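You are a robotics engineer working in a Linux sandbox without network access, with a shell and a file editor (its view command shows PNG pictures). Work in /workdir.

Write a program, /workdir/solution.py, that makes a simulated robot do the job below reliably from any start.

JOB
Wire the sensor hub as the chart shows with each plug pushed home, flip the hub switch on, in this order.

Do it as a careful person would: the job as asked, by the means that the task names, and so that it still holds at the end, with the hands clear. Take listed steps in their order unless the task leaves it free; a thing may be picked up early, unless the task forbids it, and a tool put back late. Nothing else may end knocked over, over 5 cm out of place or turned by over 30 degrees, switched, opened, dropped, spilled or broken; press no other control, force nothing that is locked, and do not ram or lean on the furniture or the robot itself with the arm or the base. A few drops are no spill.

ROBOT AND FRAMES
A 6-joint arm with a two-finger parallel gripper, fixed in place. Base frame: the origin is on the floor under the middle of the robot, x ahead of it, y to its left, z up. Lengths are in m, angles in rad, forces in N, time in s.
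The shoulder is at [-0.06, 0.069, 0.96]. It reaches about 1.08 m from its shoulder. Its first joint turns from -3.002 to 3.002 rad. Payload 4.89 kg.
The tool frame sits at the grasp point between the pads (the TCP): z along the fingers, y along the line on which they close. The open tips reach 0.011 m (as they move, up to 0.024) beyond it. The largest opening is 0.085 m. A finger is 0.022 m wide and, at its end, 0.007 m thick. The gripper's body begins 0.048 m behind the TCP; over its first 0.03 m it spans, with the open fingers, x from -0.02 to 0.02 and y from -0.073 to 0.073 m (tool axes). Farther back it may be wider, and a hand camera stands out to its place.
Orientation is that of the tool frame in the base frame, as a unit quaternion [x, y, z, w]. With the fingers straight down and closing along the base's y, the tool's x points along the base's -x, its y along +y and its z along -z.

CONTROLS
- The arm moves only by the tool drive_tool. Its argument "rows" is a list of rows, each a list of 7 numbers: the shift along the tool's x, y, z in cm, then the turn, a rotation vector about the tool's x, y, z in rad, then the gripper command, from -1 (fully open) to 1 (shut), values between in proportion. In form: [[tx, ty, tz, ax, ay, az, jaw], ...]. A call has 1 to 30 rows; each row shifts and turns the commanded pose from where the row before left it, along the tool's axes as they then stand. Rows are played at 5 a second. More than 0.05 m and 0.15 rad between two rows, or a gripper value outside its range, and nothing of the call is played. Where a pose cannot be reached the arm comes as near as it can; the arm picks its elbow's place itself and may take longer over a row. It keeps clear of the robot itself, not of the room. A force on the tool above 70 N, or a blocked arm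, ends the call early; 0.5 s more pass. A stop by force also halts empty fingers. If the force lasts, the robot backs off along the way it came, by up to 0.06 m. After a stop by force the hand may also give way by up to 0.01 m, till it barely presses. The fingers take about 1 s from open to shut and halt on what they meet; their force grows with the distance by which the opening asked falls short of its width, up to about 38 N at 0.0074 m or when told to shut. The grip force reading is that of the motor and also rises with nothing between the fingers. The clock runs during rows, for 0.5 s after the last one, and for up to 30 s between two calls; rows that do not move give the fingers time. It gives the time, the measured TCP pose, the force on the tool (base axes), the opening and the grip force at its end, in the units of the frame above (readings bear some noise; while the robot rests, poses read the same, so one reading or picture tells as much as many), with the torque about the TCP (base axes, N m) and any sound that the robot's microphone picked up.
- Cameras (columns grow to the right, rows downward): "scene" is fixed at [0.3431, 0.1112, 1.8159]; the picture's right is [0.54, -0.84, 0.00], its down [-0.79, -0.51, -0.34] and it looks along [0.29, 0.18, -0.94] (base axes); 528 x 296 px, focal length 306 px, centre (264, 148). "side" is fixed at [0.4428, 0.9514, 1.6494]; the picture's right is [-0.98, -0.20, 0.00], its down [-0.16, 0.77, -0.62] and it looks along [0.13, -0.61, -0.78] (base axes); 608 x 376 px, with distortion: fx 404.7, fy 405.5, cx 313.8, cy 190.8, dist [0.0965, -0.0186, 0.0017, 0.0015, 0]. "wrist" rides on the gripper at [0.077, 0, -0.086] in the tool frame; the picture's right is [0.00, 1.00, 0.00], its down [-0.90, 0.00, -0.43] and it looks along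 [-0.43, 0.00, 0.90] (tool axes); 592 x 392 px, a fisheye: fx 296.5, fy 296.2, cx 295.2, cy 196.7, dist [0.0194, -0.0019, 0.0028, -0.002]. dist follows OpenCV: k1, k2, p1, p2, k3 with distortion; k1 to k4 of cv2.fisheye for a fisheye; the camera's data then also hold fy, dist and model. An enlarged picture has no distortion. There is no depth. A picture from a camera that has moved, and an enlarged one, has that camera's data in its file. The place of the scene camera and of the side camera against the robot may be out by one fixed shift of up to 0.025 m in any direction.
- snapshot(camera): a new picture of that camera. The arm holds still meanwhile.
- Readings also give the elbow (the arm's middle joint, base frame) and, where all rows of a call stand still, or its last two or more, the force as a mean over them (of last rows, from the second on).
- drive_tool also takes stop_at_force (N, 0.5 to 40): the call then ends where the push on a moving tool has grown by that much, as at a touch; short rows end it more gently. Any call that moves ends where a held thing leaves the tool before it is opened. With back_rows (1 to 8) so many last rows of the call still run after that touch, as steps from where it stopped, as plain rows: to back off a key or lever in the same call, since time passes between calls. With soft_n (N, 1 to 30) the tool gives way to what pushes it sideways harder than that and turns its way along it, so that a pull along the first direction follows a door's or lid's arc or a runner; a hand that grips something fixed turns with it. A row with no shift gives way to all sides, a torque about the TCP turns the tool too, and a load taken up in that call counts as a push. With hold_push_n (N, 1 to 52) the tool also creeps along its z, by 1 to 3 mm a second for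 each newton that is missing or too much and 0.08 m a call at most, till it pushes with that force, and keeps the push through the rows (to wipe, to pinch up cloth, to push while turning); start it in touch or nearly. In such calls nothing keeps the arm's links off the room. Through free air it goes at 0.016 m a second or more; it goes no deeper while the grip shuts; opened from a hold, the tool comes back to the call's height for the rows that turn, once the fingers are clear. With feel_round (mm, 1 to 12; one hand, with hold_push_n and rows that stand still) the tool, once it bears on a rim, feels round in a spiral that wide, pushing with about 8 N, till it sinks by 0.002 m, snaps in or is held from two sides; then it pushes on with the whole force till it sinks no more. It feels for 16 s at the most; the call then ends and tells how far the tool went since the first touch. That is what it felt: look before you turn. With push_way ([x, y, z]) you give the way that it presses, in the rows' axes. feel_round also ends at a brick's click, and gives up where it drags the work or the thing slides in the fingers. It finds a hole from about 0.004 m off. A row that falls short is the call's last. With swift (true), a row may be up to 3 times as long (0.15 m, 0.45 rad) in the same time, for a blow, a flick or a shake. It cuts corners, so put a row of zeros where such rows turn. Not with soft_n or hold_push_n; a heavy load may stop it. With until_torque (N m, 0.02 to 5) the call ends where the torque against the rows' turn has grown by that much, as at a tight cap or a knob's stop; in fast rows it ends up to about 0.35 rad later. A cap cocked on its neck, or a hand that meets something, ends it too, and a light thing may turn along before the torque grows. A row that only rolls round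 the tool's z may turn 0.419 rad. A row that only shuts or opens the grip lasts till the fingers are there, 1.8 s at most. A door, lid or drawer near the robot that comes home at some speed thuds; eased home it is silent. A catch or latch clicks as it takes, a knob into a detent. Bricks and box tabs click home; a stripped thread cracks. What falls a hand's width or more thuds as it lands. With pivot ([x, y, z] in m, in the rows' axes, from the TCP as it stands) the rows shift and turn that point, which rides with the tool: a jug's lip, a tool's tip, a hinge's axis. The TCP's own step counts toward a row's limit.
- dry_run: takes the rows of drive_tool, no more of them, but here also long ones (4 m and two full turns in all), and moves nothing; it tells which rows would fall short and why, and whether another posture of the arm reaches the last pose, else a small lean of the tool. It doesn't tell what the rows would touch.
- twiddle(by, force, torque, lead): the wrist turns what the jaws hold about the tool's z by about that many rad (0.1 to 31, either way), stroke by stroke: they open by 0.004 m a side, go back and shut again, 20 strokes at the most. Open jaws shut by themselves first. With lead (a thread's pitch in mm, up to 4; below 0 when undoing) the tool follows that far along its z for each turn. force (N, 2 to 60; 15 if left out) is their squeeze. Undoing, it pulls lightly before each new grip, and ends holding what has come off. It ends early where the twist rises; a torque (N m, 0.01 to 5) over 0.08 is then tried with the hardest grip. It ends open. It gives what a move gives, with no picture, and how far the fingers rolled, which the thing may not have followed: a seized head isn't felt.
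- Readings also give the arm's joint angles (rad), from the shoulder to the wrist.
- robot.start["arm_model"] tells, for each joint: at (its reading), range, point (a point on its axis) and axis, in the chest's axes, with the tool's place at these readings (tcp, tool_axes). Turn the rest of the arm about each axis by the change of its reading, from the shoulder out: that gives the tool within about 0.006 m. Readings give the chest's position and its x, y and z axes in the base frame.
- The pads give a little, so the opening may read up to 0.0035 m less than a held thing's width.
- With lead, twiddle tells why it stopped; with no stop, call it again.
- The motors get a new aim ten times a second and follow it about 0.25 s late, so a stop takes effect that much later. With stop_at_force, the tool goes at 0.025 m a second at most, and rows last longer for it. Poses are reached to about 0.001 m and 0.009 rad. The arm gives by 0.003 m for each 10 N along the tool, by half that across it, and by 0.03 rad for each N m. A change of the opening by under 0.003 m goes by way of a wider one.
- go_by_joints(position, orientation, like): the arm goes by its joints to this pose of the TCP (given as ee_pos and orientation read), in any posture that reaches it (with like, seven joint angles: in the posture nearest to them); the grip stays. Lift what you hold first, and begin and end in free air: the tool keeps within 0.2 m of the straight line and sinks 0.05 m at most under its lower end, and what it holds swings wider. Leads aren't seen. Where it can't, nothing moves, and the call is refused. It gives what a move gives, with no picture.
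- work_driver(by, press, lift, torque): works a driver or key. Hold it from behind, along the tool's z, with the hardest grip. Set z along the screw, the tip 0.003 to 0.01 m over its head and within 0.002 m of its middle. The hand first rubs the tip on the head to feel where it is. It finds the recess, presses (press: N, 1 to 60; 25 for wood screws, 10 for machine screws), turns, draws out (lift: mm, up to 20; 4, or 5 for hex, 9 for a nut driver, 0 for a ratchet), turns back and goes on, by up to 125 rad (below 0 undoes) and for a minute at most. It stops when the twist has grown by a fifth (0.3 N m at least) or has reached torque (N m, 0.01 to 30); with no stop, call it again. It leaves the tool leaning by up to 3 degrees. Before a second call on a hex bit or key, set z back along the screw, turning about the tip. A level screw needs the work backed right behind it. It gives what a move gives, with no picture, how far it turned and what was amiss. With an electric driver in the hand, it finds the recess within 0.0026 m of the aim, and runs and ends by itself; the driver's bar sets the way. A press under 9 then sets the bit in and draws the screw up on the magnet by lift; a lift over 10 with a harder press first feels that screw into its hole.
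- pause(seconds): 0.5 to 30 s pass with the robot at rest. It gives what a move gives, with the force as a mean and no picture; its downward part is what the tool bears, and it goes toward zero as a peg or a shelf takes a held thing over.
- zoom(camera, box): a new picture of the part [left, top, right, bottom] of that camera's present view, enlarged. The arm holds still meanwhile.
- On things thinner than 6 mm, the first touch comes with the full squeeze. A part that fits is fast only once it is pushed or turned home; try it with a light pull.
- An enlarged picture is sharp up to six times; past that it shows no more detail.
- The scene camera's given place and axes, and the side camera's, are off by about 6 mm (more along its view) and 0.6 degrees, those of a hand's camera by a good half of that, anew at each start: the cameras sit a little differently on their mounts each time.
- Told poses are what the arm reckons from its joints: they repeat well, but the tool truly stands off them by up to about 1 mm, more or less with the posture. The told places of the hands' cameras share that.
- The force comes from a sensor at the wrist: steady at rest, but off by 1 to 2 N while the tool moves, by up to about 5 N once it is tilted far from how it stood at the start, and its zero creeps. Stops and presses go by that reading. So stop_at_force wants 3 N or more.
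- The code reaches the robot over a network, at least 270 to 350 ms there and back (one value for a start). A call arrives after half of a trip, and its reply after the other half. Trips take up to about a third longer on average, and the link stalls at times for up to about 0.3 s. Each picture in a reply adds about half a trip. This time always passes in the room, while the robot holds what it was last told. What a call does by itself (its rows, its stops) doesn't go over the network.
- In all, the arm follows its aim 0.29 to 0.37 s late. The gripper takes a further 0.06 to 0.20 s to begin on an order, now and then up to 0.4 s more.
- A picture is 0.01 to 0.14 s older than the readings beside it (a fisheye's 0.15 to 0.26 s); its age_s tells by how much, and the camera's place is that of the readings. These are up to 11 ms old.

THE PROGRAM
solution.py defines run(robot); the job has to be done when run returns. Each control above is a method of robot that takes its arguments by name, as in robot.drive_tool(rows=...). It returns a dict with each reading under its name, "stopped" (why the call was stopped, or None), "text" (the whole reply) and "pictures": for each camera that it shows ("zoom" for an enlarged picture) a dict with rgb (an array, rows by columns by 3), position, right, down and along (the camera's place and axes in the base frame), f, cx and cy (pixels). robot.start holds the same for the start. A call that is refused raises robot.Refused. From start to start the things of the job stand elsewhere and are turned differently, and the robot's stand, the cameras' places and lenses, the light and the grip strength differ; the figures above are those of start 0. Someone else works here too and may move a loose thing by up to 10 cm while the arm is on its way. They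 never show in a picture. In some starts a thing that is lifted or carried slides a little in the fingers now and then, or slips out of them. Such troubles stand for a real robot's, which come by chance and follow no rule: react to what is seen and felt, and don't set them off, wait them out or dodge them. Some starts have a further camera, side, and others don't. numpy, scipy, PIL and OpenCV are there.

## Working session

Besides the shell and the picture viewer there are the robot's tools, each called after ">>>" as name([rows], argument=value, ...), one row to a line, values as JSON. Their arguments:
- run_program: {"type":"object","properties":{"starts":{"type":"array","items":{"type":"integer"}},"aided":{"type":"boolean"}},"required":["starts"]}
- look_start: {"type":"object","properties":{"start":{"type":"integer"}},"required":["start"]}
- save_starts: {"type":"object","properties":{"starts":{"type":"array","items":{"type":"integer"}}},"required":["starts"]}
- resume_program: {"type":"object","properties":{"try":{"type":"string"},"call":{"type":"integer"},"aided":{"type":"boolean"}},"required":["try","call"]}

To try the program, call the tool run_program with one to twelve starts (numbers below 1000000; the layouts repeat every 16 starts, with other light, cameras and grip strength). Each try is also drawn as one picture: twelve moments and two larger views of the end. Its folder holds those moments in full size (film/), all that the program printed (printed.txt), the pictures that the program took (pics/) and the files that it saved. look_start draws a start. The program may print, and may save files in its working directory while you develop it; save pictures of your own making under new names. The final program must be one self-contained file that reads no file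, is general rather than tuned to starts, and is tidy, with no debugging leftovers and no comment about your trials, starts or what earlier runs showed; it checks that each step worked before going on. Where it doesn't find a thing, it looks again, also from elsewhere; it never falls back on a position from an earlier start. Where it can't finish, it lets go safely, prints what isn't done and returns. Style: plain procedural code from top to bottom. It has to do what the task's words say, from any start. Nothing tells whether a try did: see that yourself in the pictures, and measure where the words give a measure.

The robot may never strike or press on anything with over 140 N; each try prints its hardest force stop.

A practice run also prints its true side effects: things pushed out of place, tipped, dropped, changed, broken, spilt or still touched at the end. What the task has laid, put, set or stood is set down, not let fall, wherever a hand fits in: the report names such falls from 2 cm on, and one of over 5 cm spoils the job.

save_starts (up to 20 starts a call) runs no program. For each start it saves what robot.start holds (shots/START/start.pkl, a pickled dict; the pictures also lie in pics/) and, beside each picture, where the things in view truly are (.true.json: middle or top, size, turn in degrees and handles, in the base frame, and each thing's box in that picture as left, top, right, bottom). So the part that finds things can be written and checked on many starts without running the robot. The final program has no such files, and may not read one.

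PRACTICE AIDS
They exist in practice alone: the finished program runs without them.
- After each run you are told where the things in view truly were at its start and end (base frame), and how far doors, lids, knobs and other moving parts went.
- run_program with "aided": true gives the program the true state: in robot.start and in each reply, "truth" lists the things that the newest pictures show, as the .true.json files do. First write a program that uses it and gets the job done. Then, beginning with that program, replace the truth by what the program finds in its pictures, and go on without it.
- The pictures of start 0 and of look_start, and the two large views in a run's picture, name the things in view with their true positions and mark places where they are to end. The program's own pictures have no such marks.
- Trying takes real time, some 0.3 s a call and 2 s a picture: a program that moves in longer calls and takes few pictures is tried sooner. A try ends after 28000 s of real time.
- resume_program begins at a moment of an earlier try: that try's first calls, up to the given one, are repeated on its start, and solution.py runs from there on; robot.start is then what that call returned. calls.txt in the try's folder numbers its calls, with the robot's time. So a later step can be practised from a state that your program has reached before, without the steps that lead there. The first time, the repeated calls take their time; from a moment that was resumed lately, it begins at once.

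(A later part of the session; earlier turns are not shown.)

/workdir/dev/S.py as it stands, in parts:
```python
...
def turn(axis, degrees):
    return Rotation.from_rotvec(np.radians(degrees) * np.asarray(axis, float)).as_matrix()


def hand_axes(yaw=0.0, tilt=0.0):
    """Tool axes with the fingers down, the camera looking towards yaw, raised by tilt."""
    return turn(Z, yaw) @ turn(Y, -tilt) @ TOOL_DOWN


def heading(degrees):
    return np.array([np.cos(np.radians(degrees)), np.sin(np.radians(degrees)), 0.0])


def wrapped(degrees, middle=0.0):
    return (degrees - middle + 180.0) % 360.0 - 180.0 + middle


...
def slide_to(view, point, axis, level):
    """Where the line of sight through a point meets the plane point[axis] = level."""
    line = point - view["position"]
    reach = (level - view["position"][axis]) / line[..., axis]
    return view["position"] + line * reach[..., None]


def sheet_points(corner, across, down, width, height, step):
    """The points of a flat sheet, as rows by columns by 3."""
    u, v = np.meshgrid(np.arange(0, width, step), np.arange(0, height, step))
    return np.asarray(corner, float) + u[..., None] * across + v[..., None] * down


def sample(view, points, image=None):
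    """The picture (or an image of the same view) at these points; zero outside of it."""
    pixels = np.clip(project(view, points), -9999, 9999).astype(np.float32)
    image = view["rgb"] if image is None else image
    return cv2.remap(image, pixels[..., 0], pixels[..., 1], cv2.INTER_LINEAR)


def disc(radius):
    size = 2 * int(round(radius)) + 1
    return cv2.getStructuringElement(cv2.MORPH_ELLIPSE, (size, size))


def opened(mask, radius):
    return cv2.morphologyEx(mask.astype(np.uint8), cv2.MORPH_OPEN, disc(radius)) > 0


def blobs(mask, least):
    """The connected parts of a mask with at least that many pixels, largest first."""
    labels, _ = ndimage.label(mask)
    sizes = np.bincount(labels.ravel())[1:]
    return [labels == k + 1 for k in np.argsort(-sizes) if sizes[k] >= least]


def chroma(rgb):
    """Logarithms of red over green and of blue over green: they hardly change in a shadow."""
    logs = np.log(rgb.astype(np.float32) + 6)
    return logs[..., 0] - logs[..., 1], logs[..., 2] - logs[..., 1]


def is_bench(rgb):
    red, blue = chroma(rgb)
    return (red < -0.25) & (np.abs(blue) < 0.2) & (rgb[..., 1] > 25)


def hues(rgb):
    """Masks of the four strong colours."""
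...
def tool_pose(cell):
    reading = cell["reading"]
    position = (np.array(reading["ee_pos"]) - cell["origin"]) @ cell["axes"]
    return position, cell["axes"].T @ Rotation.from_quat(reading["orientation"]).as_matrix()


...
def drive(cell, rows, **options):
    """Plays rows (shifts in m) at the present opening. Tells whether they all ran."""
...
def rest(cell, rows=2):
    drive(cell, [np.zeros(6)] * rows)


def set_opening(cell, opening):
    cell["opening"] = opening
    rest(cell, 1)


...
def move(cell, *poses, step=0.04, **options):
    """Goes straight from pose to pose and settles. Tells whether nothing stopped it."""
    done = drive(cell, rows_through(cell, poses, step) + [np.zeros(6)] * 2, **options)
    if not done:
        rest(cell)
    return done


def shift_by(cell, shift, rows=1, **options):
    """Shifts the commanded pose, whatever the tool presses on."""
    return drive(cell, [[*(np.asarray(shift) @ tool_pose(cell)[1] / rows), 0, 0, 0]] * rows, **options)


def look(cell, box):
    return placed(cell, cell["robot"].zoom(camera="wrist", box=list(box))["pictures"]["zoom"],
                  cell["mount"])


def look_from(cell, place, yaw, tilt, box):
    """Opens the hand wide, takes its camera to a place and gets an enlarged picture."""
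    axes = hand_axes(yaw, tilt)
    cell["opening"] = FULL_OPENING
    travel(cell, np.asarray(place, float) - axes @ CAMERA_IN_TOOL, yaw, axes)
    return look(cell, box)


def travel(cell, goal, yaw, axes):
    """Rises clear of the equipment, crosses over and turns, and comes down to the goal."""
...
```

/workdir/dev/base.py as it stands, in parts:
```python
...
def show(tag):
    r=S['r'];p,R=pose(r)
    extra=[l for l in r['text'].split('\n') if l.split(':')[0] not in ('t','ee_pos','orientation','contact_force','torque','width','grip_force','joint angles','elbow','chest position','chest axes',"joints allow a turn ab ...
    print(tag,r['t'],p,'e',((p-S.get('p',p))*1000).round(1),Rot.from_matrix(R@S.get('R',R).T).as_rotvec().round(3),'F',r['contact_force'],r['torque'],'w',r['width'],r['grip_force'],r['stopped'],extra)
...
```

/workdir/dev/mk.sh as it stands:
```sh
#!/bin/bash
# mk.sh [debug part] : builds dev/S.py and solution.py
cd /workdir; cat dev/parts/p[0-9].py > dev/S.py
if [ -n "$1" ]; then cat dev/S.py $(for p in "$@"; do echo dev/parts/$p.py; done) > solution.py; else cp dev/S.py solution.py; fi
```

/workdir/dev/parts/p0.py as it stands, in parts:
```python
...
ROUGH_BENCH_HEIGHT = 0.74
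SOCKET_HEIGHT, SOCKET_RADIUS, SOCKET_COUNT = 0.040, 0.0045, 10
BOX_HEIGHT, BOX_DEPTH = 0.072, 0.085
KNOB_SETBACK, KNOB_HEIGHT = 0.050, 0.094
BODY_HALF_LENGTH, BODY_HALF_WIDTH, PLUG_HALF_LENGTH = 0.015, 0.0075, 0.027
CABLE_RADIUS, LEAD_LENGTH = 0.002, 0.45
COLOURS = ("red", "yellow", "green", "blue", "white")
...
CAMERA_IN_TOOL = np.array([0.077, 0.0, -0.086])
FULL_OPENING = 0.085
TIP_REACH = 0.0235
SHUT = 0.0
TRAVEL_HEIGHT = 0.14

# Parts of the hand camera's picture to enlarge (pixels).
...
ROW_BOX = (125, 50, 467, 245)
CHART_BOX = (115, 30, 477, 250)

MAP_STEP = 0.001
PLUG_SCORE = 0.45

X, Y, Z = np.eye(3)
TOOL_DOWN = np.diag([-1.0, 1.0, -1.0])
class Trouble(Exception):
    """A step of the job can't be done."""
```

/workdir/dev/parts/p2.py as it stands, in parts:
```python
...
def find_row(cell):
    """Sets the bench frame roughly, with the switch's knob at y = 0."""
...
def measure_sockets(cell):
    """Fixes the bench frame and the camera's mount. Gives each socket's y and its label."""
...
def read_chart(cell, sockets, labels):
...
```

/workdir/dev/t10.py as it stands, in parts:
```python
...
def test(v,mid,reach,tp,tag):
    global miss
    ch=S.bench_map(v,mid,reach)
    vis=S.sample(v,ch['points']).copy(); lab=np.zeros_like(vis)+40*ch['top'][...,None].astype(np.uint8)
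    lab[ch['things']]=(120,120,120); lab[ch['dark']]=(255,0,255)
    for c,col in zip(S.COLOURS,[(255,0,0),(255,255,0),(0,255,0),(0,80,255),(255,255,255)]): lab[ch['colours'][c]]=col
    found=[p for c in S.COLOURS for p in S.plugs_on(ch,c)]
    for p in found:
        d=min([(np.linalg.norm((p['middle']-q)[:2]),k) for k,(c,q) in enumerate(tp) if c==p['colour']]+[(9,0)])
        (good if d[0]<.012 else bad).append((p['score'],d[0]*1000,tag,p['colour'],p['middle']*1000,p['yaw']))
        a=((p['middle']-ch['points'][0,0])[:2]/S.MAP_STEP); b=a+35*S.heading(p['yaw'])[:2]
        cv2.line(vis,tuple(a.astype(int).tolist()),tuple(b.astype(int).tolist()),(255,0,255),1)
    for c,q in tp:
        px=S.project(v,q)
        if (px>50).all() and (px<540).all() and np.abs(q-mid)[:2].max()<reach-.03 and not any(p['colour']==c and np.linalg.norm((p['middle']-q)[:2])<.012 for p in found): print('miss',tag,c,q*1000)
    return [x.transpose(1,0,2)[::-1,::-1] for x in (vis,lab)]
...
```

View /workdir/dev/g.png

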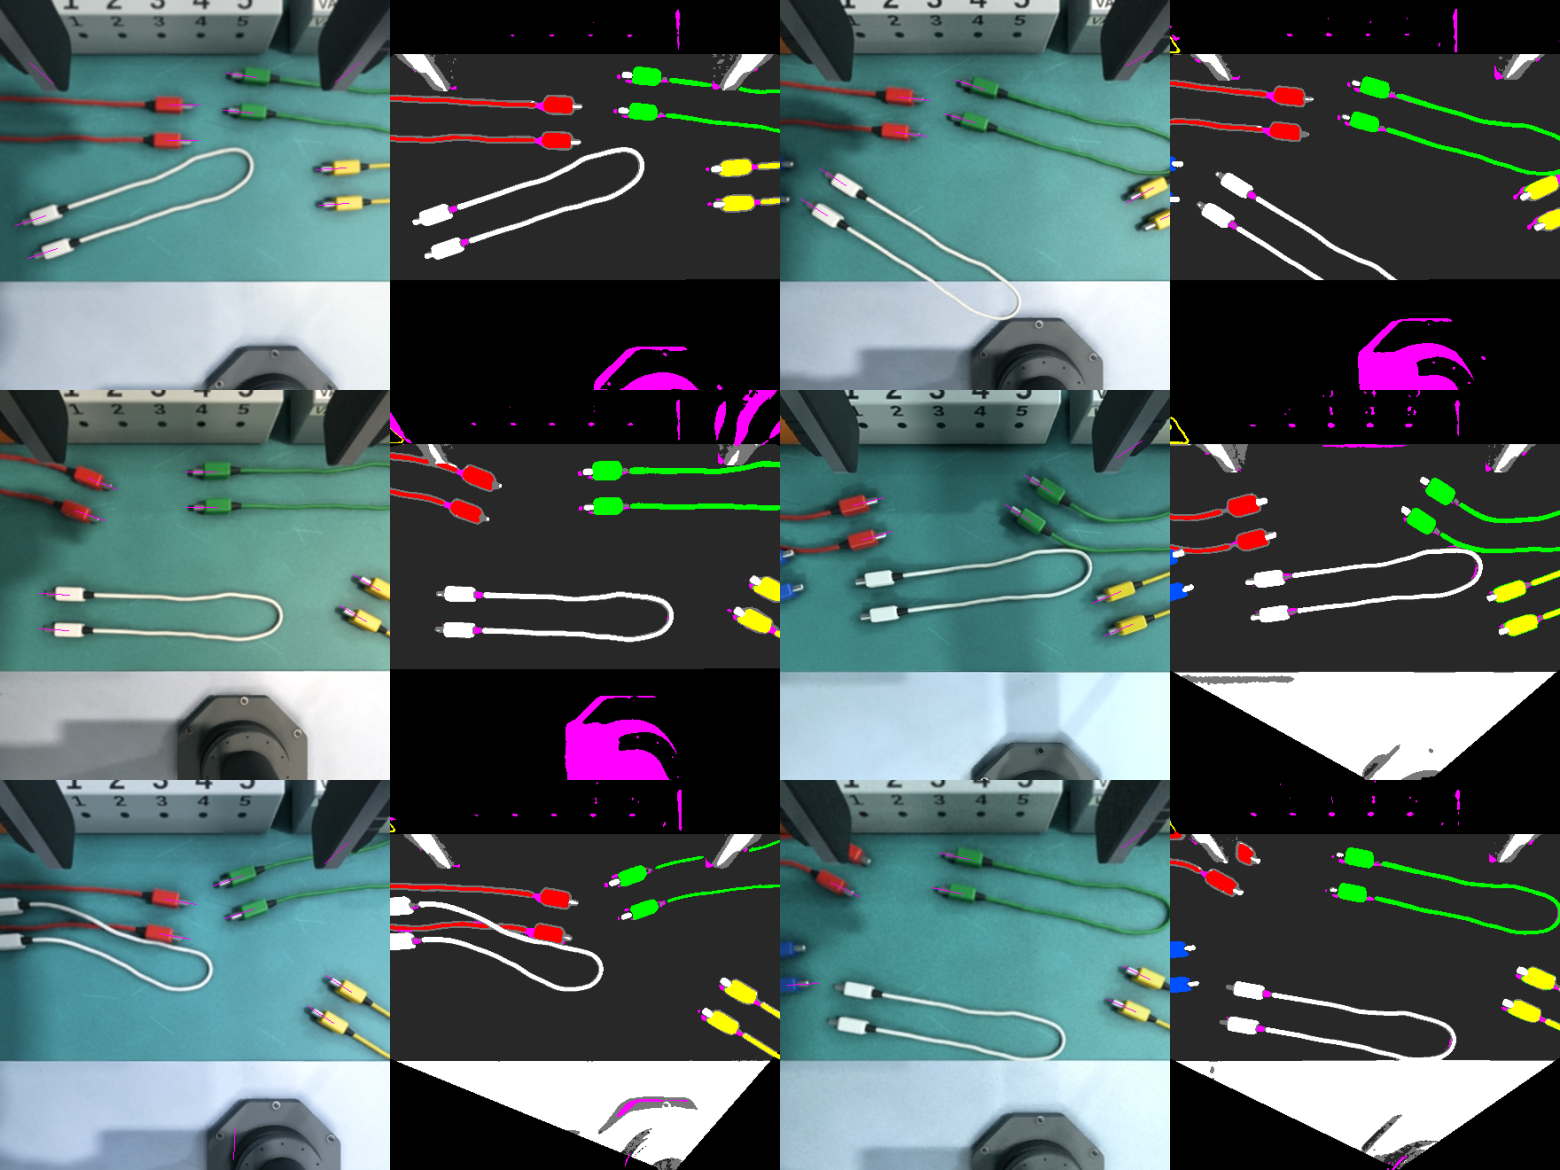

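```bash
cd /workdir; cat > dev/parts/p3.py <<'E'


# ---------------------------------------------------------------- finding plugs

def bench_map(view, middle, reach):
    """The bench round a point as seen from above: where each colour is, and any other thing."""
    corner = [middle[0] - reach, middle[1] - reach, BODY_HALF_WIDTH]
    points = sheet_points(corner, X, Y, 2 * reach, 2 * reach, MAP_STEP)
    picture = cv2.GaussianBlur(view["rgb"], (0, 0), 0.8)
    picture[max(int(view["centre"][1] + FINGER_SLOPE * view["f"]), 0):] = 0
    rgb = sample(view, points, picture)
    red, blue = chroma(rgb)
    in_front = points[..., 0] < -0.002
    bench = opened(is_bench(rgb), 3) & in_front
    if not bench.any():
        return None
    tint = np.median(red[bench])
    bench &= red < 0.7 * tint
    whole = blobs(cv2.morphologyEx(bench.astype(np.uint8), cv2.MORPH_CLOSE, disc(8)), 1)[0]
    outline = cv2.convexHull(np.argwhere(whole)[:, ::-1].astype(np.int32))
    top = cv2.erode(cv2.fillConvexPoly(np.zeros(bench.shape, np.uint8), outline, 1), disc(1)) > 0
    nearest = ndimage.distance_transform_edt(~(bench & top), return_distances=False, return_indices=True)
    light = np.log(rgb.sum(-1) + 18.0)
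    light -= cv2.GaussianBlur(light[tuple(nearest)], (0, 0), 6)
    colours = {colour: mask & in_front for colour, mask in hues(rgb).items()}
    strong = np.any(list(colours.values()), 0)
    grey = top & ~strong & (red > 0.5 * tint)
    colours["white"] = grey & (light > 0.2)
    return {"points": points, "top": top, "colours": colours, "things": grey | strong,
            "dark": ~strong & (light < -0.45) & (rgb.max(-1) > 0)}


def on_map(bench, image, points):
    """The values of one of a bench map's images at these points."""
    pixels = (points - bench["points"][0, 0])[..., 1::-1] / MAP_STEP
    return ndimage.map_coordinates(image.astype(np.float32), np.moveaxis(pixels, -1, 0), order=1)


def plug_pattern():
    """Weights for (own colour, dark, any thing) round a plug whose pin points to the right."""
    y, x = np.mgrid[-14:15, -40:41] * MAP_STEP
    body = (np.abs(x) < BODY_HALF_LENGTH) & (np.abs(y) < BODY_HALF_WIDTH)
    rim = (np.abs(x) < BODY_HALF_LENGTH + 0.006) & ~body
    axis = np.abs(y) < 0.0025
    pin, boot = (axis & (side * x > 0.018) & (side * x < 0.026) for side in (1, -1))
    tail = axis & (x < -0.030)
    parts = ([(body, 0.6), (rim, -0.5), (tail, 0.12), (boot, -0.1)], [(boot, 0.25), (pin, -0.08)],
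             [(pin, 0.08)])
    return np.dstack([sum(part * weight / part.sum() for part, weight in layer) for layer in parts])


def distinct(plugs):
    """The plugs from the best score down, without repeats."""
    kept = []
    for plug in sorted(plugs, key=lambda plug: -plug["score"]):
        if all(plug["colour"] != other["colour"] or np.linalg.norm(plug["middle"] - other["middle"]) > 0.013
               for other in kept):
            kept.append(plug)
    return kept


def plugs_on(bench, colour):
    """The plugs of one colour on a bench map, each with its middle, its pin's yaw and a score."""
    own = bench["colours"][colour].astype(np.float32)
    layers = cv2.GaussianBlur(np.dstack([own, bench["dark"], bench["things"]]), (0, 0), 1)
    density = cv2.GaussianBlur(own, (0, 0), 6)
    pattern = plug_pattern().astype(np.float32)
    peaks = np.argwhere((density > 0.45) & (density < 0.999) & (density == ndimage.maximum_filter(density, 15)))
    plugs = []
    for row, column in peaks:
        tries = []
        for yaw in range(0, 360, 3):
            frame = turn(Z, yaw)[:2, :2]
            warp = np.column_stack([frame, [column, row] - frame @ [50, 20]])
            patch = cv2.warpAffine(layers, warp, (101, 41), flags=cv2.INTER_LINEAR | cv2.WARP_INVERSE_MAP)
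            _, score, _, spot = cv2.minMaxLoc(cv2.matchTemplate(patch, pattern, cv2.TM_CCORR))
            tries.append((score, yaw, frame @ (np.array(spot) - [10, 6])))
        score, yaw, shift = max(tries, key=lambda entry: entry[0])
        if score > PLUG_SCORE:
            middle = bench["points"][row, column] + np.append(shift * MAP_STEP, 0)
            plugs.append({"colour": colour, "middle": middle, "yaw": wrapped(yaw), "score": score,
                          "bench": bench})
    return distinct(plugs)


def loose_plugs(cell, view, middle, reach, colours):
    """The plugs in a view that lie on the bench. Those in sockets are left out."""
    bench = bench_map(view, middle, reach)
    if bench is None:
        return []
    taken = [slide_to(view, np.array([-BODY_HALF_LENGTH, y, SOCKET_HEIGHT]), 2, BODY_HALF_WIDTH)
             for y in cell["plugged"]]
    return [plug for colour in colours for plug in plugs_on(bench, colour)
            if all(np.linalg.norm(plug["middle"] - place) > 0.018 for place in taken)]


def survey(cell, colours, aside):
    """Looks along the whole bench for loose plugs of these colours."""
    stations = np.mean(cell["sockets"]) + aside + np.array([-0.29, 0.03, 0.35])
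    if tool_pose(cell)[0][1] > stations[1]:
        stations = stations[::-1]
    plugs = []
    for y in stations:
        view = look_from(cell, [-0.145, y, 0.38], 0, -10, SURVEY_BOX)
        for plug in loose_plugs(cell, view, [-0.16, y], 0.24, colours):
            plug["score"] -= 0.5 * abs(plug["middle"][1] - y)
            plugs.append(plug)
    return distinct(plugs)


def close_look(cell, plug):
    """Finds a plug again from close above, or gives None."""
    view = look_from(cell, plug["middle"] * [1, 1, 0] + [-0.01, 0, 0.27], 0, -5, CLOSE_BOX)
    found = loose_plugs(cell, view, plug["middle"], 0.13, [plug["colour"]])
    found = [other for other in found if np.linalg.norm(other["middle"] - plug["middle"]) < 0.025]
    return min(found, key=lambda other: np.linalg.norm(other["middle"] - plug["middle"]), default=None)


def plug_outline():
    """Points and outward normals of a plug's outline, seen from behind and above. Its pin is at +x."""
    ahead = np.array([0.8, 0.0, 0.6])
    edges = []

    def line(start, end, normal, count):
        edges.extend((point, normal) for point in np.linspace(start, end, count))

    def arc(x, radius, sign, count):
        for angle in np.linspace(-0.9, 0.9, count):
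            across = np.sin(angle) * Y
            edges.append((x * X + radius * (across + np.cos(angle) * Z), sign * (across + np.cos(angle) * ahead)))

    line([0.0145, -0.0055, 0.0065], [0.0145, 0.0055, 0.0065], ahead, 16)
    arc(PLUG_HALF_LENGTH, 0.0035, 1, 12)
    arc(-BODY_HALF_LENGTH, 0.0045, 1, 16)
    arc(-PLUG_HALF_LENGTH, 0.003, -1, 8)
    for side in (-1, 1):
        line([0.012, side * 0.0075, 0.005], [-0.0125, side * 0.0075, 0.005], side * Y, 10)
        line([-0.0125, side * 0.0075, 0.005], [-0.0125, side * 0.0075, -0.005], side * Y, 6)
        line([-0.0145, side * 0.0048, -0.0065], [-0.0145, side * 0.0055, -0.0065], -ahead, 3)
        line([0.021, side * 0.0035, 0.0], [0.027, side * 0.0035, 0.0], side * Y, 6)
        line([-0.016, side * 0.0044, 0.0], [-0.026, side * 0.0031, 0.0], side * Y, 8)
    return (np.array(part) for part in zip(*edges))


def outline_contrast(view, poses, blur):
    """How sharply the picture changes across the outline of a plug at each pose (x, y, z, pitch)."""
    points, normals = plug_outline()
    red, blue = chroma(view["rgb"])
    features = np.dstack([red, blue, 0.7 * np.log(view["rgb"].sum(-1, np.float32) + 18)])
    pixels = blur * view["f"] / np.linalg.norm(poses[0, :3] - view["position"])
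    features = cv2.GaussianBlur(features, (0, 0), pixels)
    axes = Rotation.from_rotvec(np.radians(poses[:, 3:]) * -Y).as_matrix()
    outside, inside = (sample(view, poses[:, None, :3] + np.einsum("pij,kj->pki", axes, points + gap * normals),
                              features) for gap in (blur, -blur))
    change = np.linalg.norm(outside - inside, axis=-1)
    return (change / (change + 0.25)).mean(1)


def fit_plug(view, guess, spans):
    """Searches that far round a guess for a plug that points at the sockets: (x, y, z, pitch), score."""
    pose, spans = np.array(guess, float), np.array(spans, float)
    steps = np.array([0.001, 0.001, 0.0015, 5.0])
    for blur in (0.0007, 0.00035, 0.0002):
        ranges = [np.arange(-round(span / step), round(span / step) + 1) * step for span, step in zip(spans, steps)]
        poses = pose + np.stack(np.meshgrid(*ranges), -1).reshape(-1, 4)
        scores = outline_contrast(view, poses, blur)
        pose = poses[scores.argmax()]
        spans, steps = np.minimum(spans, steps * [2.5, 0.8, 2, 1.2]), steps / 2.5
    return pose, scores.max()
E
cat > dev/parts/p4.py <<'E'


# ---------------------------------------------------------------- choosing a hold

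def obstacle_points(cell):
    """Points on the faces of the row, on what stands on top of it and on the plugs in their sockets."""
    along = np.arange(cell["sockets"][0] - 0.035, cell["sockets"][-1] + 0.035, 0.01)
    profile = [(0.0, z) for z in np.linspace(0.01, BOX_HEIGHT, 6)] + [(0.018, 0.10), (0.018, TOPPER_HEIGHT)]
    points = [(x, y, z) for x, z in profile for y in along]
    for y in cell["plugged"]:
        points += [(-x, y + side * BODY_HALF_WIDTH, SOCKET_HEIGHT + BODY_HALF_WIDTH)
                   for x in (0.0, 0.01, 0.02, 0.03) for side in (-1, 1)]
        points += [(-x, y, SOCKET_HEIGHT) for x in (0.04, 0.05, 0.06)]
    return np.array(points)


def hand_fits(obstacles, position, axes, opening, margin):
    """Whether the hand, come along its fingers to this pose, keeps clear of the obstacle points."""
    x, y, z = ((obstacles - position) @ axes).T
    height = TIP_REACH - z
    half = opening / 2
    across = np.interp(height, [0, 0.0375, 0.052, 0.095], [half + 0.007, half + 0.015, half + 0.032, 0.066])
    depth = np.select([height < 0.042, height < 0.10], [0.011, 0.019], 0.04)
    fingers = (height > -margin) & (np.abs(y) < across + margin) & (np.abs(x) < depth + margin)
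    camera = (height > 0.085) & (np.abs(y) < 0.04) & (x > 0) & (x < 0.105)
    return not (fingers | camera).any()


def wrist_allows(cell, point, yaw):
    x, y, _ = point + cell["origin"] @ cell["axes"]
    return abs(yaw - np.degrees(np.arctan2(y, x))) < WRIST_RANGE


def cable_track(plug):
    """Follows the cable from a plug's boot. Gives points on it, each with the yaw towards the plug."""
    bench = plug["bench"]
    own = cv2.GaussianBlur(bench["colours"][plug["colour"]].astype(np.float32), (0, 0), 1.5)
    point, yaw = plug["middle"] - PLUG_HALF_LENGTH * heading(plug["yaw"]), plug["yaw"]
    track = []
    for _ in range(10):
        yaws = yaw + np.arange(-32, 33, 4)
        rays = point - np.linspace(0.004, 0.022, 10)[:, None, None] * np.array([heading(a) for a in yaws])
        cover = on_map(bench, own, rays).mean(0)
        if cover.max() < 0.3:
            break
        yaw = yaws[cover.argmax()]
        point = point - 0.01 * heading(yaw)
        track.append((point, yaw))
    return track


def clutter_at(plug, point, yaw, half_width):
    """What is in the way of fingers at this point: a cost, and whether they stand on a cable."""
    bench = plug["bench"]
    if "thick" not in bench:
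        bench["thick"] = opened(bench["things"], 3)
        bench["crossing"] = {colour: np.any([opened(mask, 1) for other, mask in bench["colours"].items()
                                             if other != colour], 0) for colour in COLOURS}
    along, across = np.mgrid[-0.012:0.0121:0.001, -0.024:0.0241:0.001]
    points = point + along[..., None] * heading(yaw) + across[..., None] * heading(yaw + 90)
    beside = (np.abs(across) > half_width + 0.003) & (np.abs(across) < GRASP_OPENING / 2 + 0.009)
    between = beside & (np.abs(across) < GRASP_OPENING / 2 + 0.002)
    over = (np.abs(across) < half_width) & ((points - plug["middle"]) @ heading(plug["yaw"]) < 0.014)
    things, thick, crossing = (on_map(bench, image, points) for image in
                               (bench["things"], bench["thick"], bench["crossing"][plug["colour"]]))
    cost = 60 * thick[beside].mean() + 4 * things[beside].mean() + 12 * things[between].mean()
    return cost + 40 * (crossing * over).sum() / 375, things[beside].mean() > 0.01


def choose_hold(cell, plug, goal_yaw):
    """The best place for the fingers: on the plug's body if there is room, else on its cable.

    Only a hold that is "ready" serves for plugging in; the others serve to lay the plug out anew.
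    """
    obstacles = obstacle_points(cell)
    plug_yaw = wrapped(plug["yaw"], goal_yaw)
    places = [(plug["middle"] + offset * heading(plug_yaw), plug_yaw, offset, BODY_HALF_WIDTH)
              for offset in (-0.002, -0.005, -0.008, 0.001, 0.008, 0.014, -0.015, -0.020)]
    places += [(point, wrapped(yaw, plug_yaw), -0.04 - 0.01 * k, CABLE_RADIUS)
               for k, (point, yaw) in enumerate(cable_track(plug))]
    holds = []
    for point, place_yaw, offset, half_width in places:
        clutter, on_cable = clutter_at(plug, point, place_yaw, half_width)
        on_body = half_width > CABLE_RADIUS
        for yaw in (place_yaw + 180 * k for k in range(-2, 3) if wrist_allows(cell, point, place_yaw + 180 * k)):
            for roll in sorted(range(-24, 25, 4), key=abs)[:None if on_body else 7]:
                axes = turn(heading(yaw), roll) @ hand_axes(yaw)
                lift = (0.0045 if on_cable else 0.0015) if on_body else 0.0003
                lift += (GRASP_OPENING / 2 + 0.007) * abs(np.sin(np.radians(roll)))
                middle = point * [1, 1, 0] + half_width * Z
                position = middle + axes[:, 2] * ((lift - half_width) / axes[2, 2] - TIP_REACH)
                if lift < 0.0105 and hand_fits(obstacles, position, axes, GRASP_OPENING, 0.003):
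                    ready = yaw == plug_yaw and -0.009 < offset < 0.002
                    cost = clutter + abs(roll) / 12 + 40 * abs(offset + 0.002) + (0 if ready else 3)
                    holds.append({"position": position, "axes": axes, "yaw": yaw, "point": middle, "ready": ready,
                                  "on_body": on_body, "plug_yaw": plug_yaw,
                                  "cost": cost + abs(yaw - plug_yaw) / 720 + 2 * repeats(cell, middle)})
                    break
    return min(holds, key=lambda hold: hold["cost"], default=None)


def repeats(cell, point):
    """How often the fingers have gone to this point already."""
    return sum(np.linalg.norm(point - other) < 0.005 for other in cell["tried"])


def next_step(cell, plugs):
    """Picks the plug to take next and its socket.

    A lead that is begun is finished first. Of the others, those near the sockets go first, unless
    their cables would come to hang over other plugs. The left plug of a lead goes to the left socket
    and turns clockwise on its way, so that the lead forms no loop.
    """
    options = []
    for plug in plugs:
        right, left = cell["wiring"][plug["colour"]]
        free = [y for y in (right, left) if y not in cell["plugged"]]
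        twins = [other for other in plugs if other is not plug and other["colour"] == plug["colour"]]
        if len(twins) >= len(free) and sum(other["score"] > plug["score"] for other in twins) >= len(free):
            continue
        if len(free) == 1:
            socket, middle_yaw, cost = free[0], 110 if free[0] == left else -110, -3
        else:
            twin_left = twins and (twins[0]["middle"] - plug["middle"]) @ heading(plug["yaw"] + 90) > 0
            others = np.array([other["middle"] for other in plugs if other["colour"] != plug["colour"]])
            cost = -8 * plug["middle"][0] + (0 if twins else 2)
            cost += sum(np.exp(-((y - socket) / 0.06) ** 2) * np.clip(1 + x / 0.25, 0, 1)
                        for x, y, _ in others for socket in free)
            socket, middle_yaw = right if twin_left else left, 0
        hold = choose_hold(cell, plug, middle_yaw)
        cost += 0.5 * max(hold["cost"] - 2.5, 0) if hold else 20
        options.append((cost + 0.7 * cell["setbacks"].count(plug["colour"]), plug, socket, middle_yaw))
    return min(options, key=lambda option: option[0])[1:] if options else None


# ---------------------------------------------------------------- handling plugs

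def holds_body(cell):
    return abs(cell["reading"]["width"] - 2 * BODY_HALF_WIDTH) < 0.0022


def let_go(cell):
    """Opens the fingers a little and draws them back along their own way."""
    set_opening(cell, max(GRASP_OPENING, cell["reading"]["width"] + 0.006))
    shift_by(cell, -0.04 * tool_pose(cell)[1][:, 2], 2)
    rest(cell)


def take(cell, hold):
    """Closes the fingers at a hold. Tells whether they have what they went for."""
    position, axes = hold["position"], hold["axes"]
    cell["tried"].append(hold["point"])
    cell["opening"] = GRASP_OPENING
    travel(cell, position - 0.03 * axes[:, 2], hold["yaw"], axes)
    move(cell, (position, axes), step=0.005, stop_at_force=8)
    if tool_pose(cell)[0][2] < position[2] + 0.004:
        set_opening(cell, SHUT)
        rest(cell)
        if holds_body(cell) if hold["ready"] else 0.001 < cell["reading"]["width"] < 0.021:
            return True
    let_go(cell)
    return False


def set_down(cell):
    """Lowers what the fingers hold to the bench and leaves it there."""
    position, axes = tool_pose(cell)
    floor = position * [1, 1, 0] + (TIP_REACH + 0.003) * Z
    move(cell, (floor, axes), step=0.005, stop_at_force=6)
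    let_go(cell)


def carry(cell, hold, goal, yaw):
    """Lifts what is held, draws it away from the sockets and takes it to the goal, turned to yaw."""
    start = tool_pose(cell)[0]
    raised = np.array([start[0], start[1], goal[2]])
    clear = np.array([min(start[0], LANE), start[1], goal[2]])
    poses = [(raised, hold["axes"]), (clear, hand_axes(hold["yaw"]))]
    poses += [(clear + part * (goal - clear), hand_axes(hold["yaw"] + part * (yaw - hold["yaw"])))
              for part in (1 / 3, 2 / 3, 1)]
    return move(cell, *poses, step=0.02)


def lay_out(cell, plug, hold):
    """Takes a plug, or draws it by its cable, to a clear spot where the hand gets at it better."""
    bench = plug["bench"]
    crowd = cv2.GaussianBlur((bench["things"] | ~bench["top"]).astype(np.float32), (0, 0), 14)
    shifts = np.array([length * heading(way) for length in (0.05, 0.07, 0.09) for way in range(0, 360, 20)])
    spots = plug["middle"] + shifts
    costs = 4 * on_map(bench, crowd, spots) + 10 * np.abs(spots[:, 0] + 0.15) + 5 * np.linalg.norm(shifts, axis=1)
    costs += 10 * (hold["point"][0] + shifts[:, 0] > -0.08)
    for y in cell["wiring"][plug["colour"]]:
        if y in cell["plugged"]:
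            costs += 30 * np.maximum(np.linalg.norm(spots - y * Y, axis=1) - 0.75 * LEAD_LENGTH, 0)
    yaw = hold["yaw"]
    if hold["on_body"]:
        yaw = np.clip(yaw - hold["plug_yaw"], -110, 110)
    else:
        away = hold["point"] - plug["middle"]
        costs -= 2 * shifts @ away / np.linalg.norm(shifts, axis=1) / np.linalg.norm(away)
    goal = (hold["point"] + shifts[costs.argmin()]) * [1, 1, 0] + (TIP_REACH + 0.025) * Z
    carry(cell, hold, goal, yaw)
    set_down(cell)


def body_shows(view, pose, colour):
    """Whether the top of a plug at this pose has the given colour."""
    top = sheet_points([-0.009, -0.004, BODY_HALF_WIDTH], X, Y, 0.018, 0.008, 0.001)
    masks = hues(sample(view, pose[:3] + top @ turn(Y, -pose[3]).T))
    masks["white"] = ~np.any(list(masks.values()), 0)
    return max(masks, key=lambda name: masks[name].mean()) == colour


def plug_in_hand(cell, colour):
    """Where the held plug is, as (x, y, z, pitch), or None. The hand points it at the sockets."""
    position, axes = tool_pose(cell)
    view = look(cell, HAND_BOX)
    pitch = np.degrees(np.arcsin(-axes[2, 0]))
    pose, score = fit_plug(view, [*(position + axes @ PLUG_IN_TOOL), pitch], [0.013, 0.001, 0.009, 25])
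    return pose if score > OUTLINE_SCORE and body_shows(view, pose, colour) else None


def aim(cell, pose, socket):
    """Lines the held plug up with its socket. Tells whether there is room to push it home so."""
    position, axes = tool_pose(cell)
    level = turn(Y, pose[3] if abs(pose[3]) > 3 else 0)
    home = np.array([-BODY_HALF_LENGTH, socket, SOCKET_HEIGHT]) + level @ (position - pose[:3])
    if not hand_fits(obstacle_points(cell), home, level @ axes, 2 * BODY_HALF_WIDTH, 0.001):
        return False
    return move(cell, (home - (PIN_LENGTH + 0.004) * X, level @ axes), step=0.01)


def push_home(cell):
    """Pushes the lined-up plug in, feeling for the hole if the pin meets its rim."""
    home = tool_pose(cell)[0][0] + PIN_LENGTH + 0.004
    cell["heard"].clear()
    shift_by(cell, (PIN_LENGTH + 0.010) * X, 8, stop_at_force=PUSH_FORCE)
    if not heard(cell, "snap") and holds_body(cell):
        way = [float(value) for value in X @ tool_pose(cell)[1]]
        drive(cell, [np.zeros(6)] * 5, hold_push_n=PUSH_FORCE, feel_round=4, push_way=way)
    return heard(cell, "snap") and tool_pose(cell)[0][0] > home - 0.004


def heard(cell, sound):
    return any(sound in line for line in cell["heard"])


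def plug_in(cell, colour, hold, socket):
    """Carries the held plug to its socket and pushes it home, or else lays it down again."""
    lane = np.array([LANE, socket, CARRY_HEIGHT + PLUG_IN_TOOL[2]])
    front = np.array([-PLUG_HALF_LENGTH - 0.025, socket, SOCKET_HEIGHT + PLUG_IN_TOOL[2]])
    if carry(cell, hold, lane, 0):
        for _ in range(3):
            move(cell, (front, hand_axes()), step=0.02)
            pose = plug_in_hand(cell, colour) if holds_body(cell) else None
            if pose is None or not aim(cell, pose, socket):
                break
            if push_home(cell):
                cell["plugged"][socket] = colour
                let_go(cell)
                return True
            shift_by(cell, -0.02 * X, 3)
            rest(cell)
        move(cell, (lane, hand_axes()), step=0.02)
    set_down(cell)
    return False


def check_socket(cell, socket):
    """Looks whether a plug still sits home. One that has crept out is pushed in again."""
    colour = cell["plugged"].pop(socket)
    for _ in range(3):
        view = look_from(cell, [-0.115, socket, 0.20], 0, 5, SOCKET_BOX)
        pose, score = fit_plug(view, [-BODY_HALF_LENGTH - 0.005, socket, SOCKET_HEIGHT, 0], [0.008, 0.002, 0, 0])
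        if score < OUTLINE_SCORE or not body_shows(view, pose, colour):
            return
        if pose[0] > -BODY_HALF_LENGTH - 0.002:
            cell["plugged"][socket] = colour
            return
        position = pose[:3] - hand_axes() @ PLUG_IN_TOOL
        if take(cell, {"position": position, "axes": hand_axes(), "yaw": 0, "point": pose[:3], "ready": True}):
            shift_by(cell, (0.006 - BODY_HALF_LENGTH - pose[0]) * X, 6, stop_at_force=PUSH_FORCE)
            let_go(cell)


def wire_up(cell):
    """Plugs in lead after lead until a look at each socket finds its plug home."""
    for attempt in range(MOST_ATTEMPTS):
        if heard(cell, "pop") or len(cell["plugged"]) == SOCKET_COUNT:
            cell["heard"].clear()
            for socket in sorted(cell["plugged"]):
                check_socket(cell, socket)
        missing = [colour for colour in COLOURS if list(cell["plugged"].values()).count(colour) < 2]
        if not missing:
            return
        step = next_step(cell, survey(cell, missing, 0.05 * (attempt % 3 - 1)))
        plug = step and close_look(cell, step[0])
        hold = plug and choose_hold(cell, plug, step[2])
        if hold and take(cell, hold):
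            if not hold["ready"]:
                lay_out(cell, plug, hold)
            elif plug_in(cell, plug["colour"], hold, step[1]):
                continue
        if step:
            cell["setbacks"].append(step[0]["colour"])
    raise Trouble("not all leads are plugged in")
E
python3 - <<'E'
s=open('/workdir/dev/parts/p0.py').read()
s=s.replace("BOX_HEIGHT, BOX_DEPTH = 0.072, 0.085","BOX_HEIGHT, TOPPER_HEIGHT = 0.072, 0.13")
s=s.replace("CABLE_RADIUS, LEAD_LENGTH = 0.002, 0.45","PIN_LENGTH, CABLE_RADIUS, LEAD_LENGTH = 0.012, 0.002, 0.45")
s=s.replace("""FULL_OPENING = 0.085
TIP_REACH = 0.0235
SHUT = 0.0
TRAVEL_HEIGHT = 0.14
""","""PLUG_IN_TOOL = np.array([-0.002, 0.0, 0.0175])
FULL_OPENING, GRASP_OPENING, SHUT = 0.085, 0.025, 0.0
TIP_REACH = 0.0235
FINGER_SLOPE = 0.15
WRIST_RANGE = 158

# The way of working.
TRAVEL_HEIGHT, CARRY_HEIGHT = 0.14, 0.052
LANE = -0.11
PUSH_FORCE = 18
MOST_ATTEMPTS = 45
""")
s=s.replace("CHART_BOX = (115, 30, 477, 250)\n","""CHART_BOX = (115, 30, 477, 250)
SURVEY_BOX = (100, 0, 492, 260)
CLOSE_BOX = (160, 0, 430, 250)
HAND_BOX = (206, 180, 386, 360)
SOCKET_BOX = (216, 120, 376, 280)
""").replace("PLUG_SCORE = 0.45","PLUG_SCORE, OUTLINE_SCORE = 0.45, 0.40")
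open('/workdir/dev/parts/p0.py','w').write(s)
E
grep -n BOX_DEPTH dev/parts/*.py
cat > dev/parts/p5.py <<'E'


# ---------------------------------------------------------------- the job

def run(robot):
    cell = {"robot": robot, "reading": robot.start, "opening": FULL_OPENING, "heard": [],
            "mount": np.zeros(6), "origin": np.array([0, 0, ROUGH_BENCH_HEIGHT]), "axes": np.eye(3),
            "plugged": {}, "tried": [], "setbacks": []}
    try:
        find_row(cell)
        cell["sockets"], labels = measure_sockets(cell)
        cell["wiring"] = read_chart(cell, cell["sockets"], labels)
        wire_up(cell)
    except Trouble as trouble:
        print("Not done:", trouble)
E
cat > dev/parts/dbg_log.py <<'E'


import pickle as _pk, time as _time, traceback as _tb
_LOG = []; _F = open("log.txt", "w"); _C = {}
def _fmt(v):
    if isinstance(v, dict): return "{" + " ".join(f"{k}={_fmt(x)}" for k, x in v.items() if k not in ("bench", "axes", "position")) + "}"
    if isinstance(v, np.ndarray): return "[" + " ".join(f"{x*1000:.1f}" if abs(x) < 1 else f"{x:.1f}" for x in v.ravel()[:10]) + "]"
    if isinstance(v, (list, tuple)): return "(" + " ".join(_fmt(x) for x in v) + ")"
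    if isinstance(v, (float, np.floating)): return f"{v:.3f}"
    return str(v)
def _say(*a):
    _F.write(f"{_C.get('t',0):6.1f} c{_C.get('n',0):<4d}" + " ".join(x if isinstance(x, str) else _fmt(x) for x in a) + "\n"); _F.flush()
class _Proxy:
    def __init__(s, r): s.r = r; s.start = r.start; s.Refused = r.Refused
    def __getattr__(s, name):
        def call(**k):
            out = getattr(s.r, name)(**k); _C["n"] = _C.get("n", 0) + 1; _C["t"] = out.get("t", _C.get("t", 0))
            if name == "zoom":
                p = dict(out["pictures"]["zoom"]); p["rgb"] = cv2.imencode(".jpg", p["rgb"][..., ::-1], [1, 97, cv2.IMWRITE_JPEG_SAMPLING_FACTOR, cv2.IMWRITE_JPEG_SAMPLING_FACTOR_444])[1]
                c = _C.get("cell"); _C["truth"] = out.get("truth")
                _LOG.append(dict(n=_C["n"], box=tuple(k["box"]), pic=p, truth=out.get("truth"), cell={x: (dict(c[x]) if x == "plugged" else c[x]) for x in c if x in ("origin", "axes", "mount", "plugged", "sockets", "wiring")}, pose=tool_pose(c)))
            else:
                h = [l for l in out["text"].splitlines() if "heard" in l]
                if out["stopped"] or h or len(k) > 1:
                    c = dict(_C["cell"]); c["reading"] = out
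                    _say("     ", ",".join(x for x in k if x != "rows"), "|", str(out["stopped"])[:90], *h, tool_pose(c)[0], "F", " ".join(f"{x:.0f}" for x in out["contact_force"]), "w", f"{out['width']*1000:.1f}")
            return out
        return call
def _true(colour, near):
    c = _C["cell"]; t = [(np.array(x["centre"]) - c["origin"]) @ c["axes"] for x in _C.get("truth") or [] if x["name"] == colour + " plug"]
    return min(t, key=lambda p: np.linalg.norm(p - near[:3])) - near[:3] if t else None
def _wrap(name, show):
    f = globals()[name]
    def g(*a, **k):
        if a and isinstance(a[0], dict) and "robot" in a[0]: _C["cell"] = a[0]
        out = f(*a, **k); s = show(a, out)
        if s is not None: _say(name, *s)
        return out
    globals()[name] = g
_wrap("find_row", lambda a, o: [])
_wrap("measure_sockets", lambda a, o: [o[0]])
_wrap("read_chart", lambda a, o: [])
_wrap("survey", lambda a, o: [f"{p['colour'][0]}({p['middle'][0]*1000:.0f},{p['middle'][1]*1000:.0f},{p['yaw']:.0f};{p['score']:.2f})" for p in sorted(o, key=lambda p: p["colour"])])
_wrap("next_step", lambda a, o: [o and (o[0]["colour"], o[0]["middle"][:2], o[1], o[2])])
_wrap("close_look", lambda a, o: [o, "err", o and _true(o["colour"], o["middle"])])
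_wrap("take", lambda a, o: [o, a[1], "roll", round(float(np.degrees(np.arccos(min(1, -a[1]["axes"][2, 2]))))), "w", a[0]["reading"]["width"] * 1000])
_wrap("lay_out", lambda a, o: [tool_pose(a[0])[0]])
_wrap("fit_plug", lambda a, o: [o, "rel", o[0] - np.array(a[1]), "err", min((e for e in (_true(c, o[0]) for c in COLOURS) if e is not None), key=np.linalg.norm, default=None)])
_wrap("aim", lambda a, o: None if o else [o])
_wrap("plug_in", lambda a, o: [a[1], o])
_run = run
def run(robot):
    try: _run(_Proxy(robot))
    except Exception: _say(_tb.format_exc()); print(_tb.format_exc()[-600:])
    c = _C["cell"]; print("plugged", len(c["plugged"]), "setbacks", c["setbacks"], "t", _C.get("t"))
    _pk.dump(_LOG, open("log.pkl", "wb"))
E
sed -i '/pair_up.scores/d' dev/parts/p2.py
dev/mk.sh dbg_log; sed -i 's/S.bench_map(v,mid,reach)/S.bench_map(v,mid,reach)/' dev/t10.py; python3 dev/t10.py | sed 's/np.float64//g' | cut -c1-150
```

```text
miss 28_1 green [-26.1 -37.8   7.8]
miss 29_1 green [-40.1  20.5   8.1]
miss 30_0 red [-40.5 148.3   7.2]
miss 30_1 green [-31.5   5.3   7.2]
miss 30_1 red [-40.5 148.3   7.2]
miss 36_0 red [-22.4 172.8   6.6]
miss 36_1 green [-30.3  37.8   6.6]
miss 36_1 red [-22.4 172.8   6.6]
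13.445658206939697
275 [45.1 47.7 58.6 79.4 93.8] [ 2.7  4.7 10.6]
low (0.4513590335845947, (5.375266825498127), '22white', 'blue', array([-171.4,  278.8,    7.5]), -63.0)
low (0.4518749415874481, (10.530517404749169), '26green', 'red', array([-45.5, 112.5,   7.5]), 6.0)
low (0.4586295783519745, (10.561938314900521), '23green', 'red', array([-54.4, 105.5,   7.5]), 6.0)
low (0.4617372751235962, (2.1996224666229374), '36_1', 'blue', array([-172.2,  242.9,    7.5]), -84.0)
low (0.47290170192718506, (3.3442109015121164), '29_0', 'red', array([-53.7, 115.4,   7.5]), -96.0)
low (0.47549352049827576, (5.9651628437603765), '23green', 'white', array([-144.6,  111.5,    7.5]), 60.0)
low (0.4776172339916229, (3.566380771029364), '30_0', 'white', array([-209.4,  173.7,    7.5]), 156.0)
low (0.48922720551490784, (4.029818037362406), '19red', 'blue', array([-150.9,  294.8,    7.5]), -63.0)
```

```bash
cd /workdir; ls -la dev/parts; wc -l solution.py; python3 -c "import ast;ast.parse(open('solution.py').read());print('ok')"
```

```text
total 72
drwxr-xr-x 2 agent agent  4096 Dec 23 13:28 .
drwxr-xr-x 3 agent agent  4096 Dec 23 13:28 ..
-rw-r--r-- 1 agent agent  1022 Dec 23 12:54 dbg_collect.py
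-rw-r--r-- 1 agent agent  3697 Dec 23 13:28 dbg_log.py
-rw-r--r-- 1 agent agent  1672 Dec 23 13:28 p0.py
-rw-r--r-- 1 agent agent  7457 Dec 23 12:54 p1.py
-rw-r--r-- 1 agent agent 10998 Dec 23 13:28 p2.py
-rw-r--r-- 1 agent agent  8535 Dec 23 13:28 p3.py
-rw-r--r-- 1 agent agent 15185 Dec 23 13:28 p4.py
-rw-r--r-- 1 agent agent   585 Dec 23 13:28 p5.py
1014 solution.py
ok
```

>>> run_program(starts=[48,49], aided=true)

```text
start 48: the program ran to its end; ended at 1847 s after 859 calls; force stops 1, the hardest at 87 N; side effects: none; picture: runs/007_start48/film.png
truly, at the start (base frame, m): green lead middle [0.673, 0.043, 0.743]; green plug middle [0.712, 0.175, 0.747], turned 64.0 degrees; green plug middle [0.748, 0.159, 0.747], turned 67.0 degrees; yellow lead middle [0.567, 0.032, 0.743]; yellow plug middle [0.582, 0.17, 0.747], turned 68.0 degrees; yellow plug middle [0.62, 0.16, 0.747], turned 77.0 degrees; blue lead middle [0.686, 0.695, 0.743]; blue plug middle [0.614, 0.578, 0.747], turned 67.0 degrees; blue plug middle [0.65, 0.562, 0.747], turned 74.0 degrees; red lead middle [0.736, 0.61, 0.743]; red plug middle [0.707, 0.475, 0.747], turned 93.0 degrees; red plug middle [0.747, 0.472, 0.747], turned 85.0 degrees; white lead middle [0.627, 0.32, 0.743]; white plug middle [0.589, 0.452, 0.747], turned 97.0 degrees; white plug middle [0.628, 0.458, 0.747], turned 99.0 degrees; hub switch middle [0.84, 0.285, 0.823], turned to 0.0 degrees (shut 0.0, open 90.0)
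truly, at the end (base frame, m): green lead middle [0.7, 0.466, 0.76]; green plug middle [0.774, 0.6, 0.78], turned 91.0 degrees; green plug middle [0.775, 0.311, 0.78], turned -87.0 degrees; yellow lead middle [0.699, 0.392, 0.766]; yellow plug middle [0.775, 0.52, 0.78], turned 85.0 degrees; yellow plug middle [0.774, 0.429, 0.78], turned 21.0 degrees; blue lead middle [0.717, 0.275, 0.77]; blue plug middle [0.775, 0.18, 0.78], turned -90.0 degrees; blue plug middle [0.775, 0.39, 0.78], turned 162.0 degrees; red lead middle [0.655, 0.216, 0.759]; red plug middle [0.775, 0.1, 0.78], turned -52.0 degrees; red plug middle [0.774, 0.271, 0.78], turned 155.0 degrees; white lead middle [0.68, 0.225, 0.765]; white plug middle [0.775, 0.35, 0.78], turned 78.0 degrees; white plug middle [0.663, 0.083, 0.753], turned 62.0 degrees; hub switch middle [0.84, 0.285, 0.823], turned to 0.0 degrees (shut 0.0, open 90.0)
truly, parts that move: hub switch turns from 0 (shut) to 90 (open) degrees: 0 at the start, 0 to 0 on the way, 0 at the end
Not done: not all leads are plugged in
plugged 9 setbacks ['green', 'green', 'green', 'white', 'white', 'white', 'white', 'white', 'white', 'white', 'white', 'yellow', 'yellow', 'yellow', 'red', 'blue', 'blue', 'white', 'white', 'white', 'white', 'white', 'white', 'white', 'white', 'white', 'white', 'white', 'white', 'white', 'white', 'white', 'white', 'white'] t 1847.0

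start 49: the program ran to its end; ended at 1193 s after 587 calls; force stops 0; side effects: yellow patch a on the floor; yellow patch b on the floor; picture: runs/007_start49/film.png
truly, at the start (base frame, m): green lead middle [0.751, -0.009, 0.743]; green plug middle [0.751, 0.129, 0.747], turned 83.0 degrees; green plug middle [0.79, 0.123, 0.747], turned 102.0 degrees; yellow lead middle [0.724, -0.063, 0.745]; yellow plug middle [0.66, 0.061, 0.747], turned 114.0 degrees; yellow plug middle [0.698, 0.071, 0.748], turned -73.0 degrees; blue lead middle [0.622, 0.618, 0.743]; blue plug middle [0.626, 0.481, 0.747], turned 101.0 degrees; blue plug middle [0.666, 0.488, 0.747], turned 108.0 degrees; red lead middle [0.793, 0.471, 0.743]; red plug middle [0.746, 0.341, 0.747], turned 85.0 degrees; red plug middle [0.785, 0.333, 0.747], turned 77.0 degrees; white lead middle [0.72, 0.276, 0.743]; white plug middle [0.627, 0.378, 0.747], turned 123.0 degrees; white plug middle [0.661, 0.4, 0.747], turned 125.0 degrees; hub switch middle [0.89, 0.185, 0.823], turned to 0.0 degrees (shut 0.0, open 90.0)
truly, at the end (base frame, m): green lead middle [0.727, 0.35, 0.764]; green plug middle [0.825, 0.21, 0.779], turned 176.0 degrees; green plug middle [0.825, 0.5, 0.78], turned 10.0 degrees; yellow lead middle [0.379, 0.193, 0.004]; yellow plug middle [0.523, 0.23, 0.007], turned -133.0 degrees; yellow plug middle [0.421, 0.344, 0.01], turned -118.0 degrees; blue lead middle [0.637, 0.222, 0.715]; blue plug middle [0.57, 0.184, 0.532], turned -62.0 degrees; blue plug middle [0.824, 0.289, 0.779], turned -139.0 degrees; red lead middle [0.696, 0.08, 0.759]; red plug middle [0.825, 0.0, 0.78], turned -21.0 degrees; red plug middle [0.825, 0.17, 0.78], turned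 176.0 degrees; white lead middle [0.729, 0.091, 0.776]; white plug middle [0.825, -0.08, 0.779], turned 53.0 degrees; white plug middle [0.825, 0.25, 0.78], turned 92.0 degrees; hub switch middle [0.89, 0.185, 0.823], turned to 0.0 degrees (shut 0.0, open 90.0)
truly, parts that move: hub switch turns from 0 (shut) to 90 (open) degrees: 0 at the start, 0 to 0 on the way, 0 at the end
Not done: not all leads are plugged in
plugged 7 setbacks ['green', 'green', 'green', 'green', 'red', 'red', 'yellow', 'yellow', 'white', 'white', 'white', 'white', 'white', 'white', 'white'] t 1192.1
```

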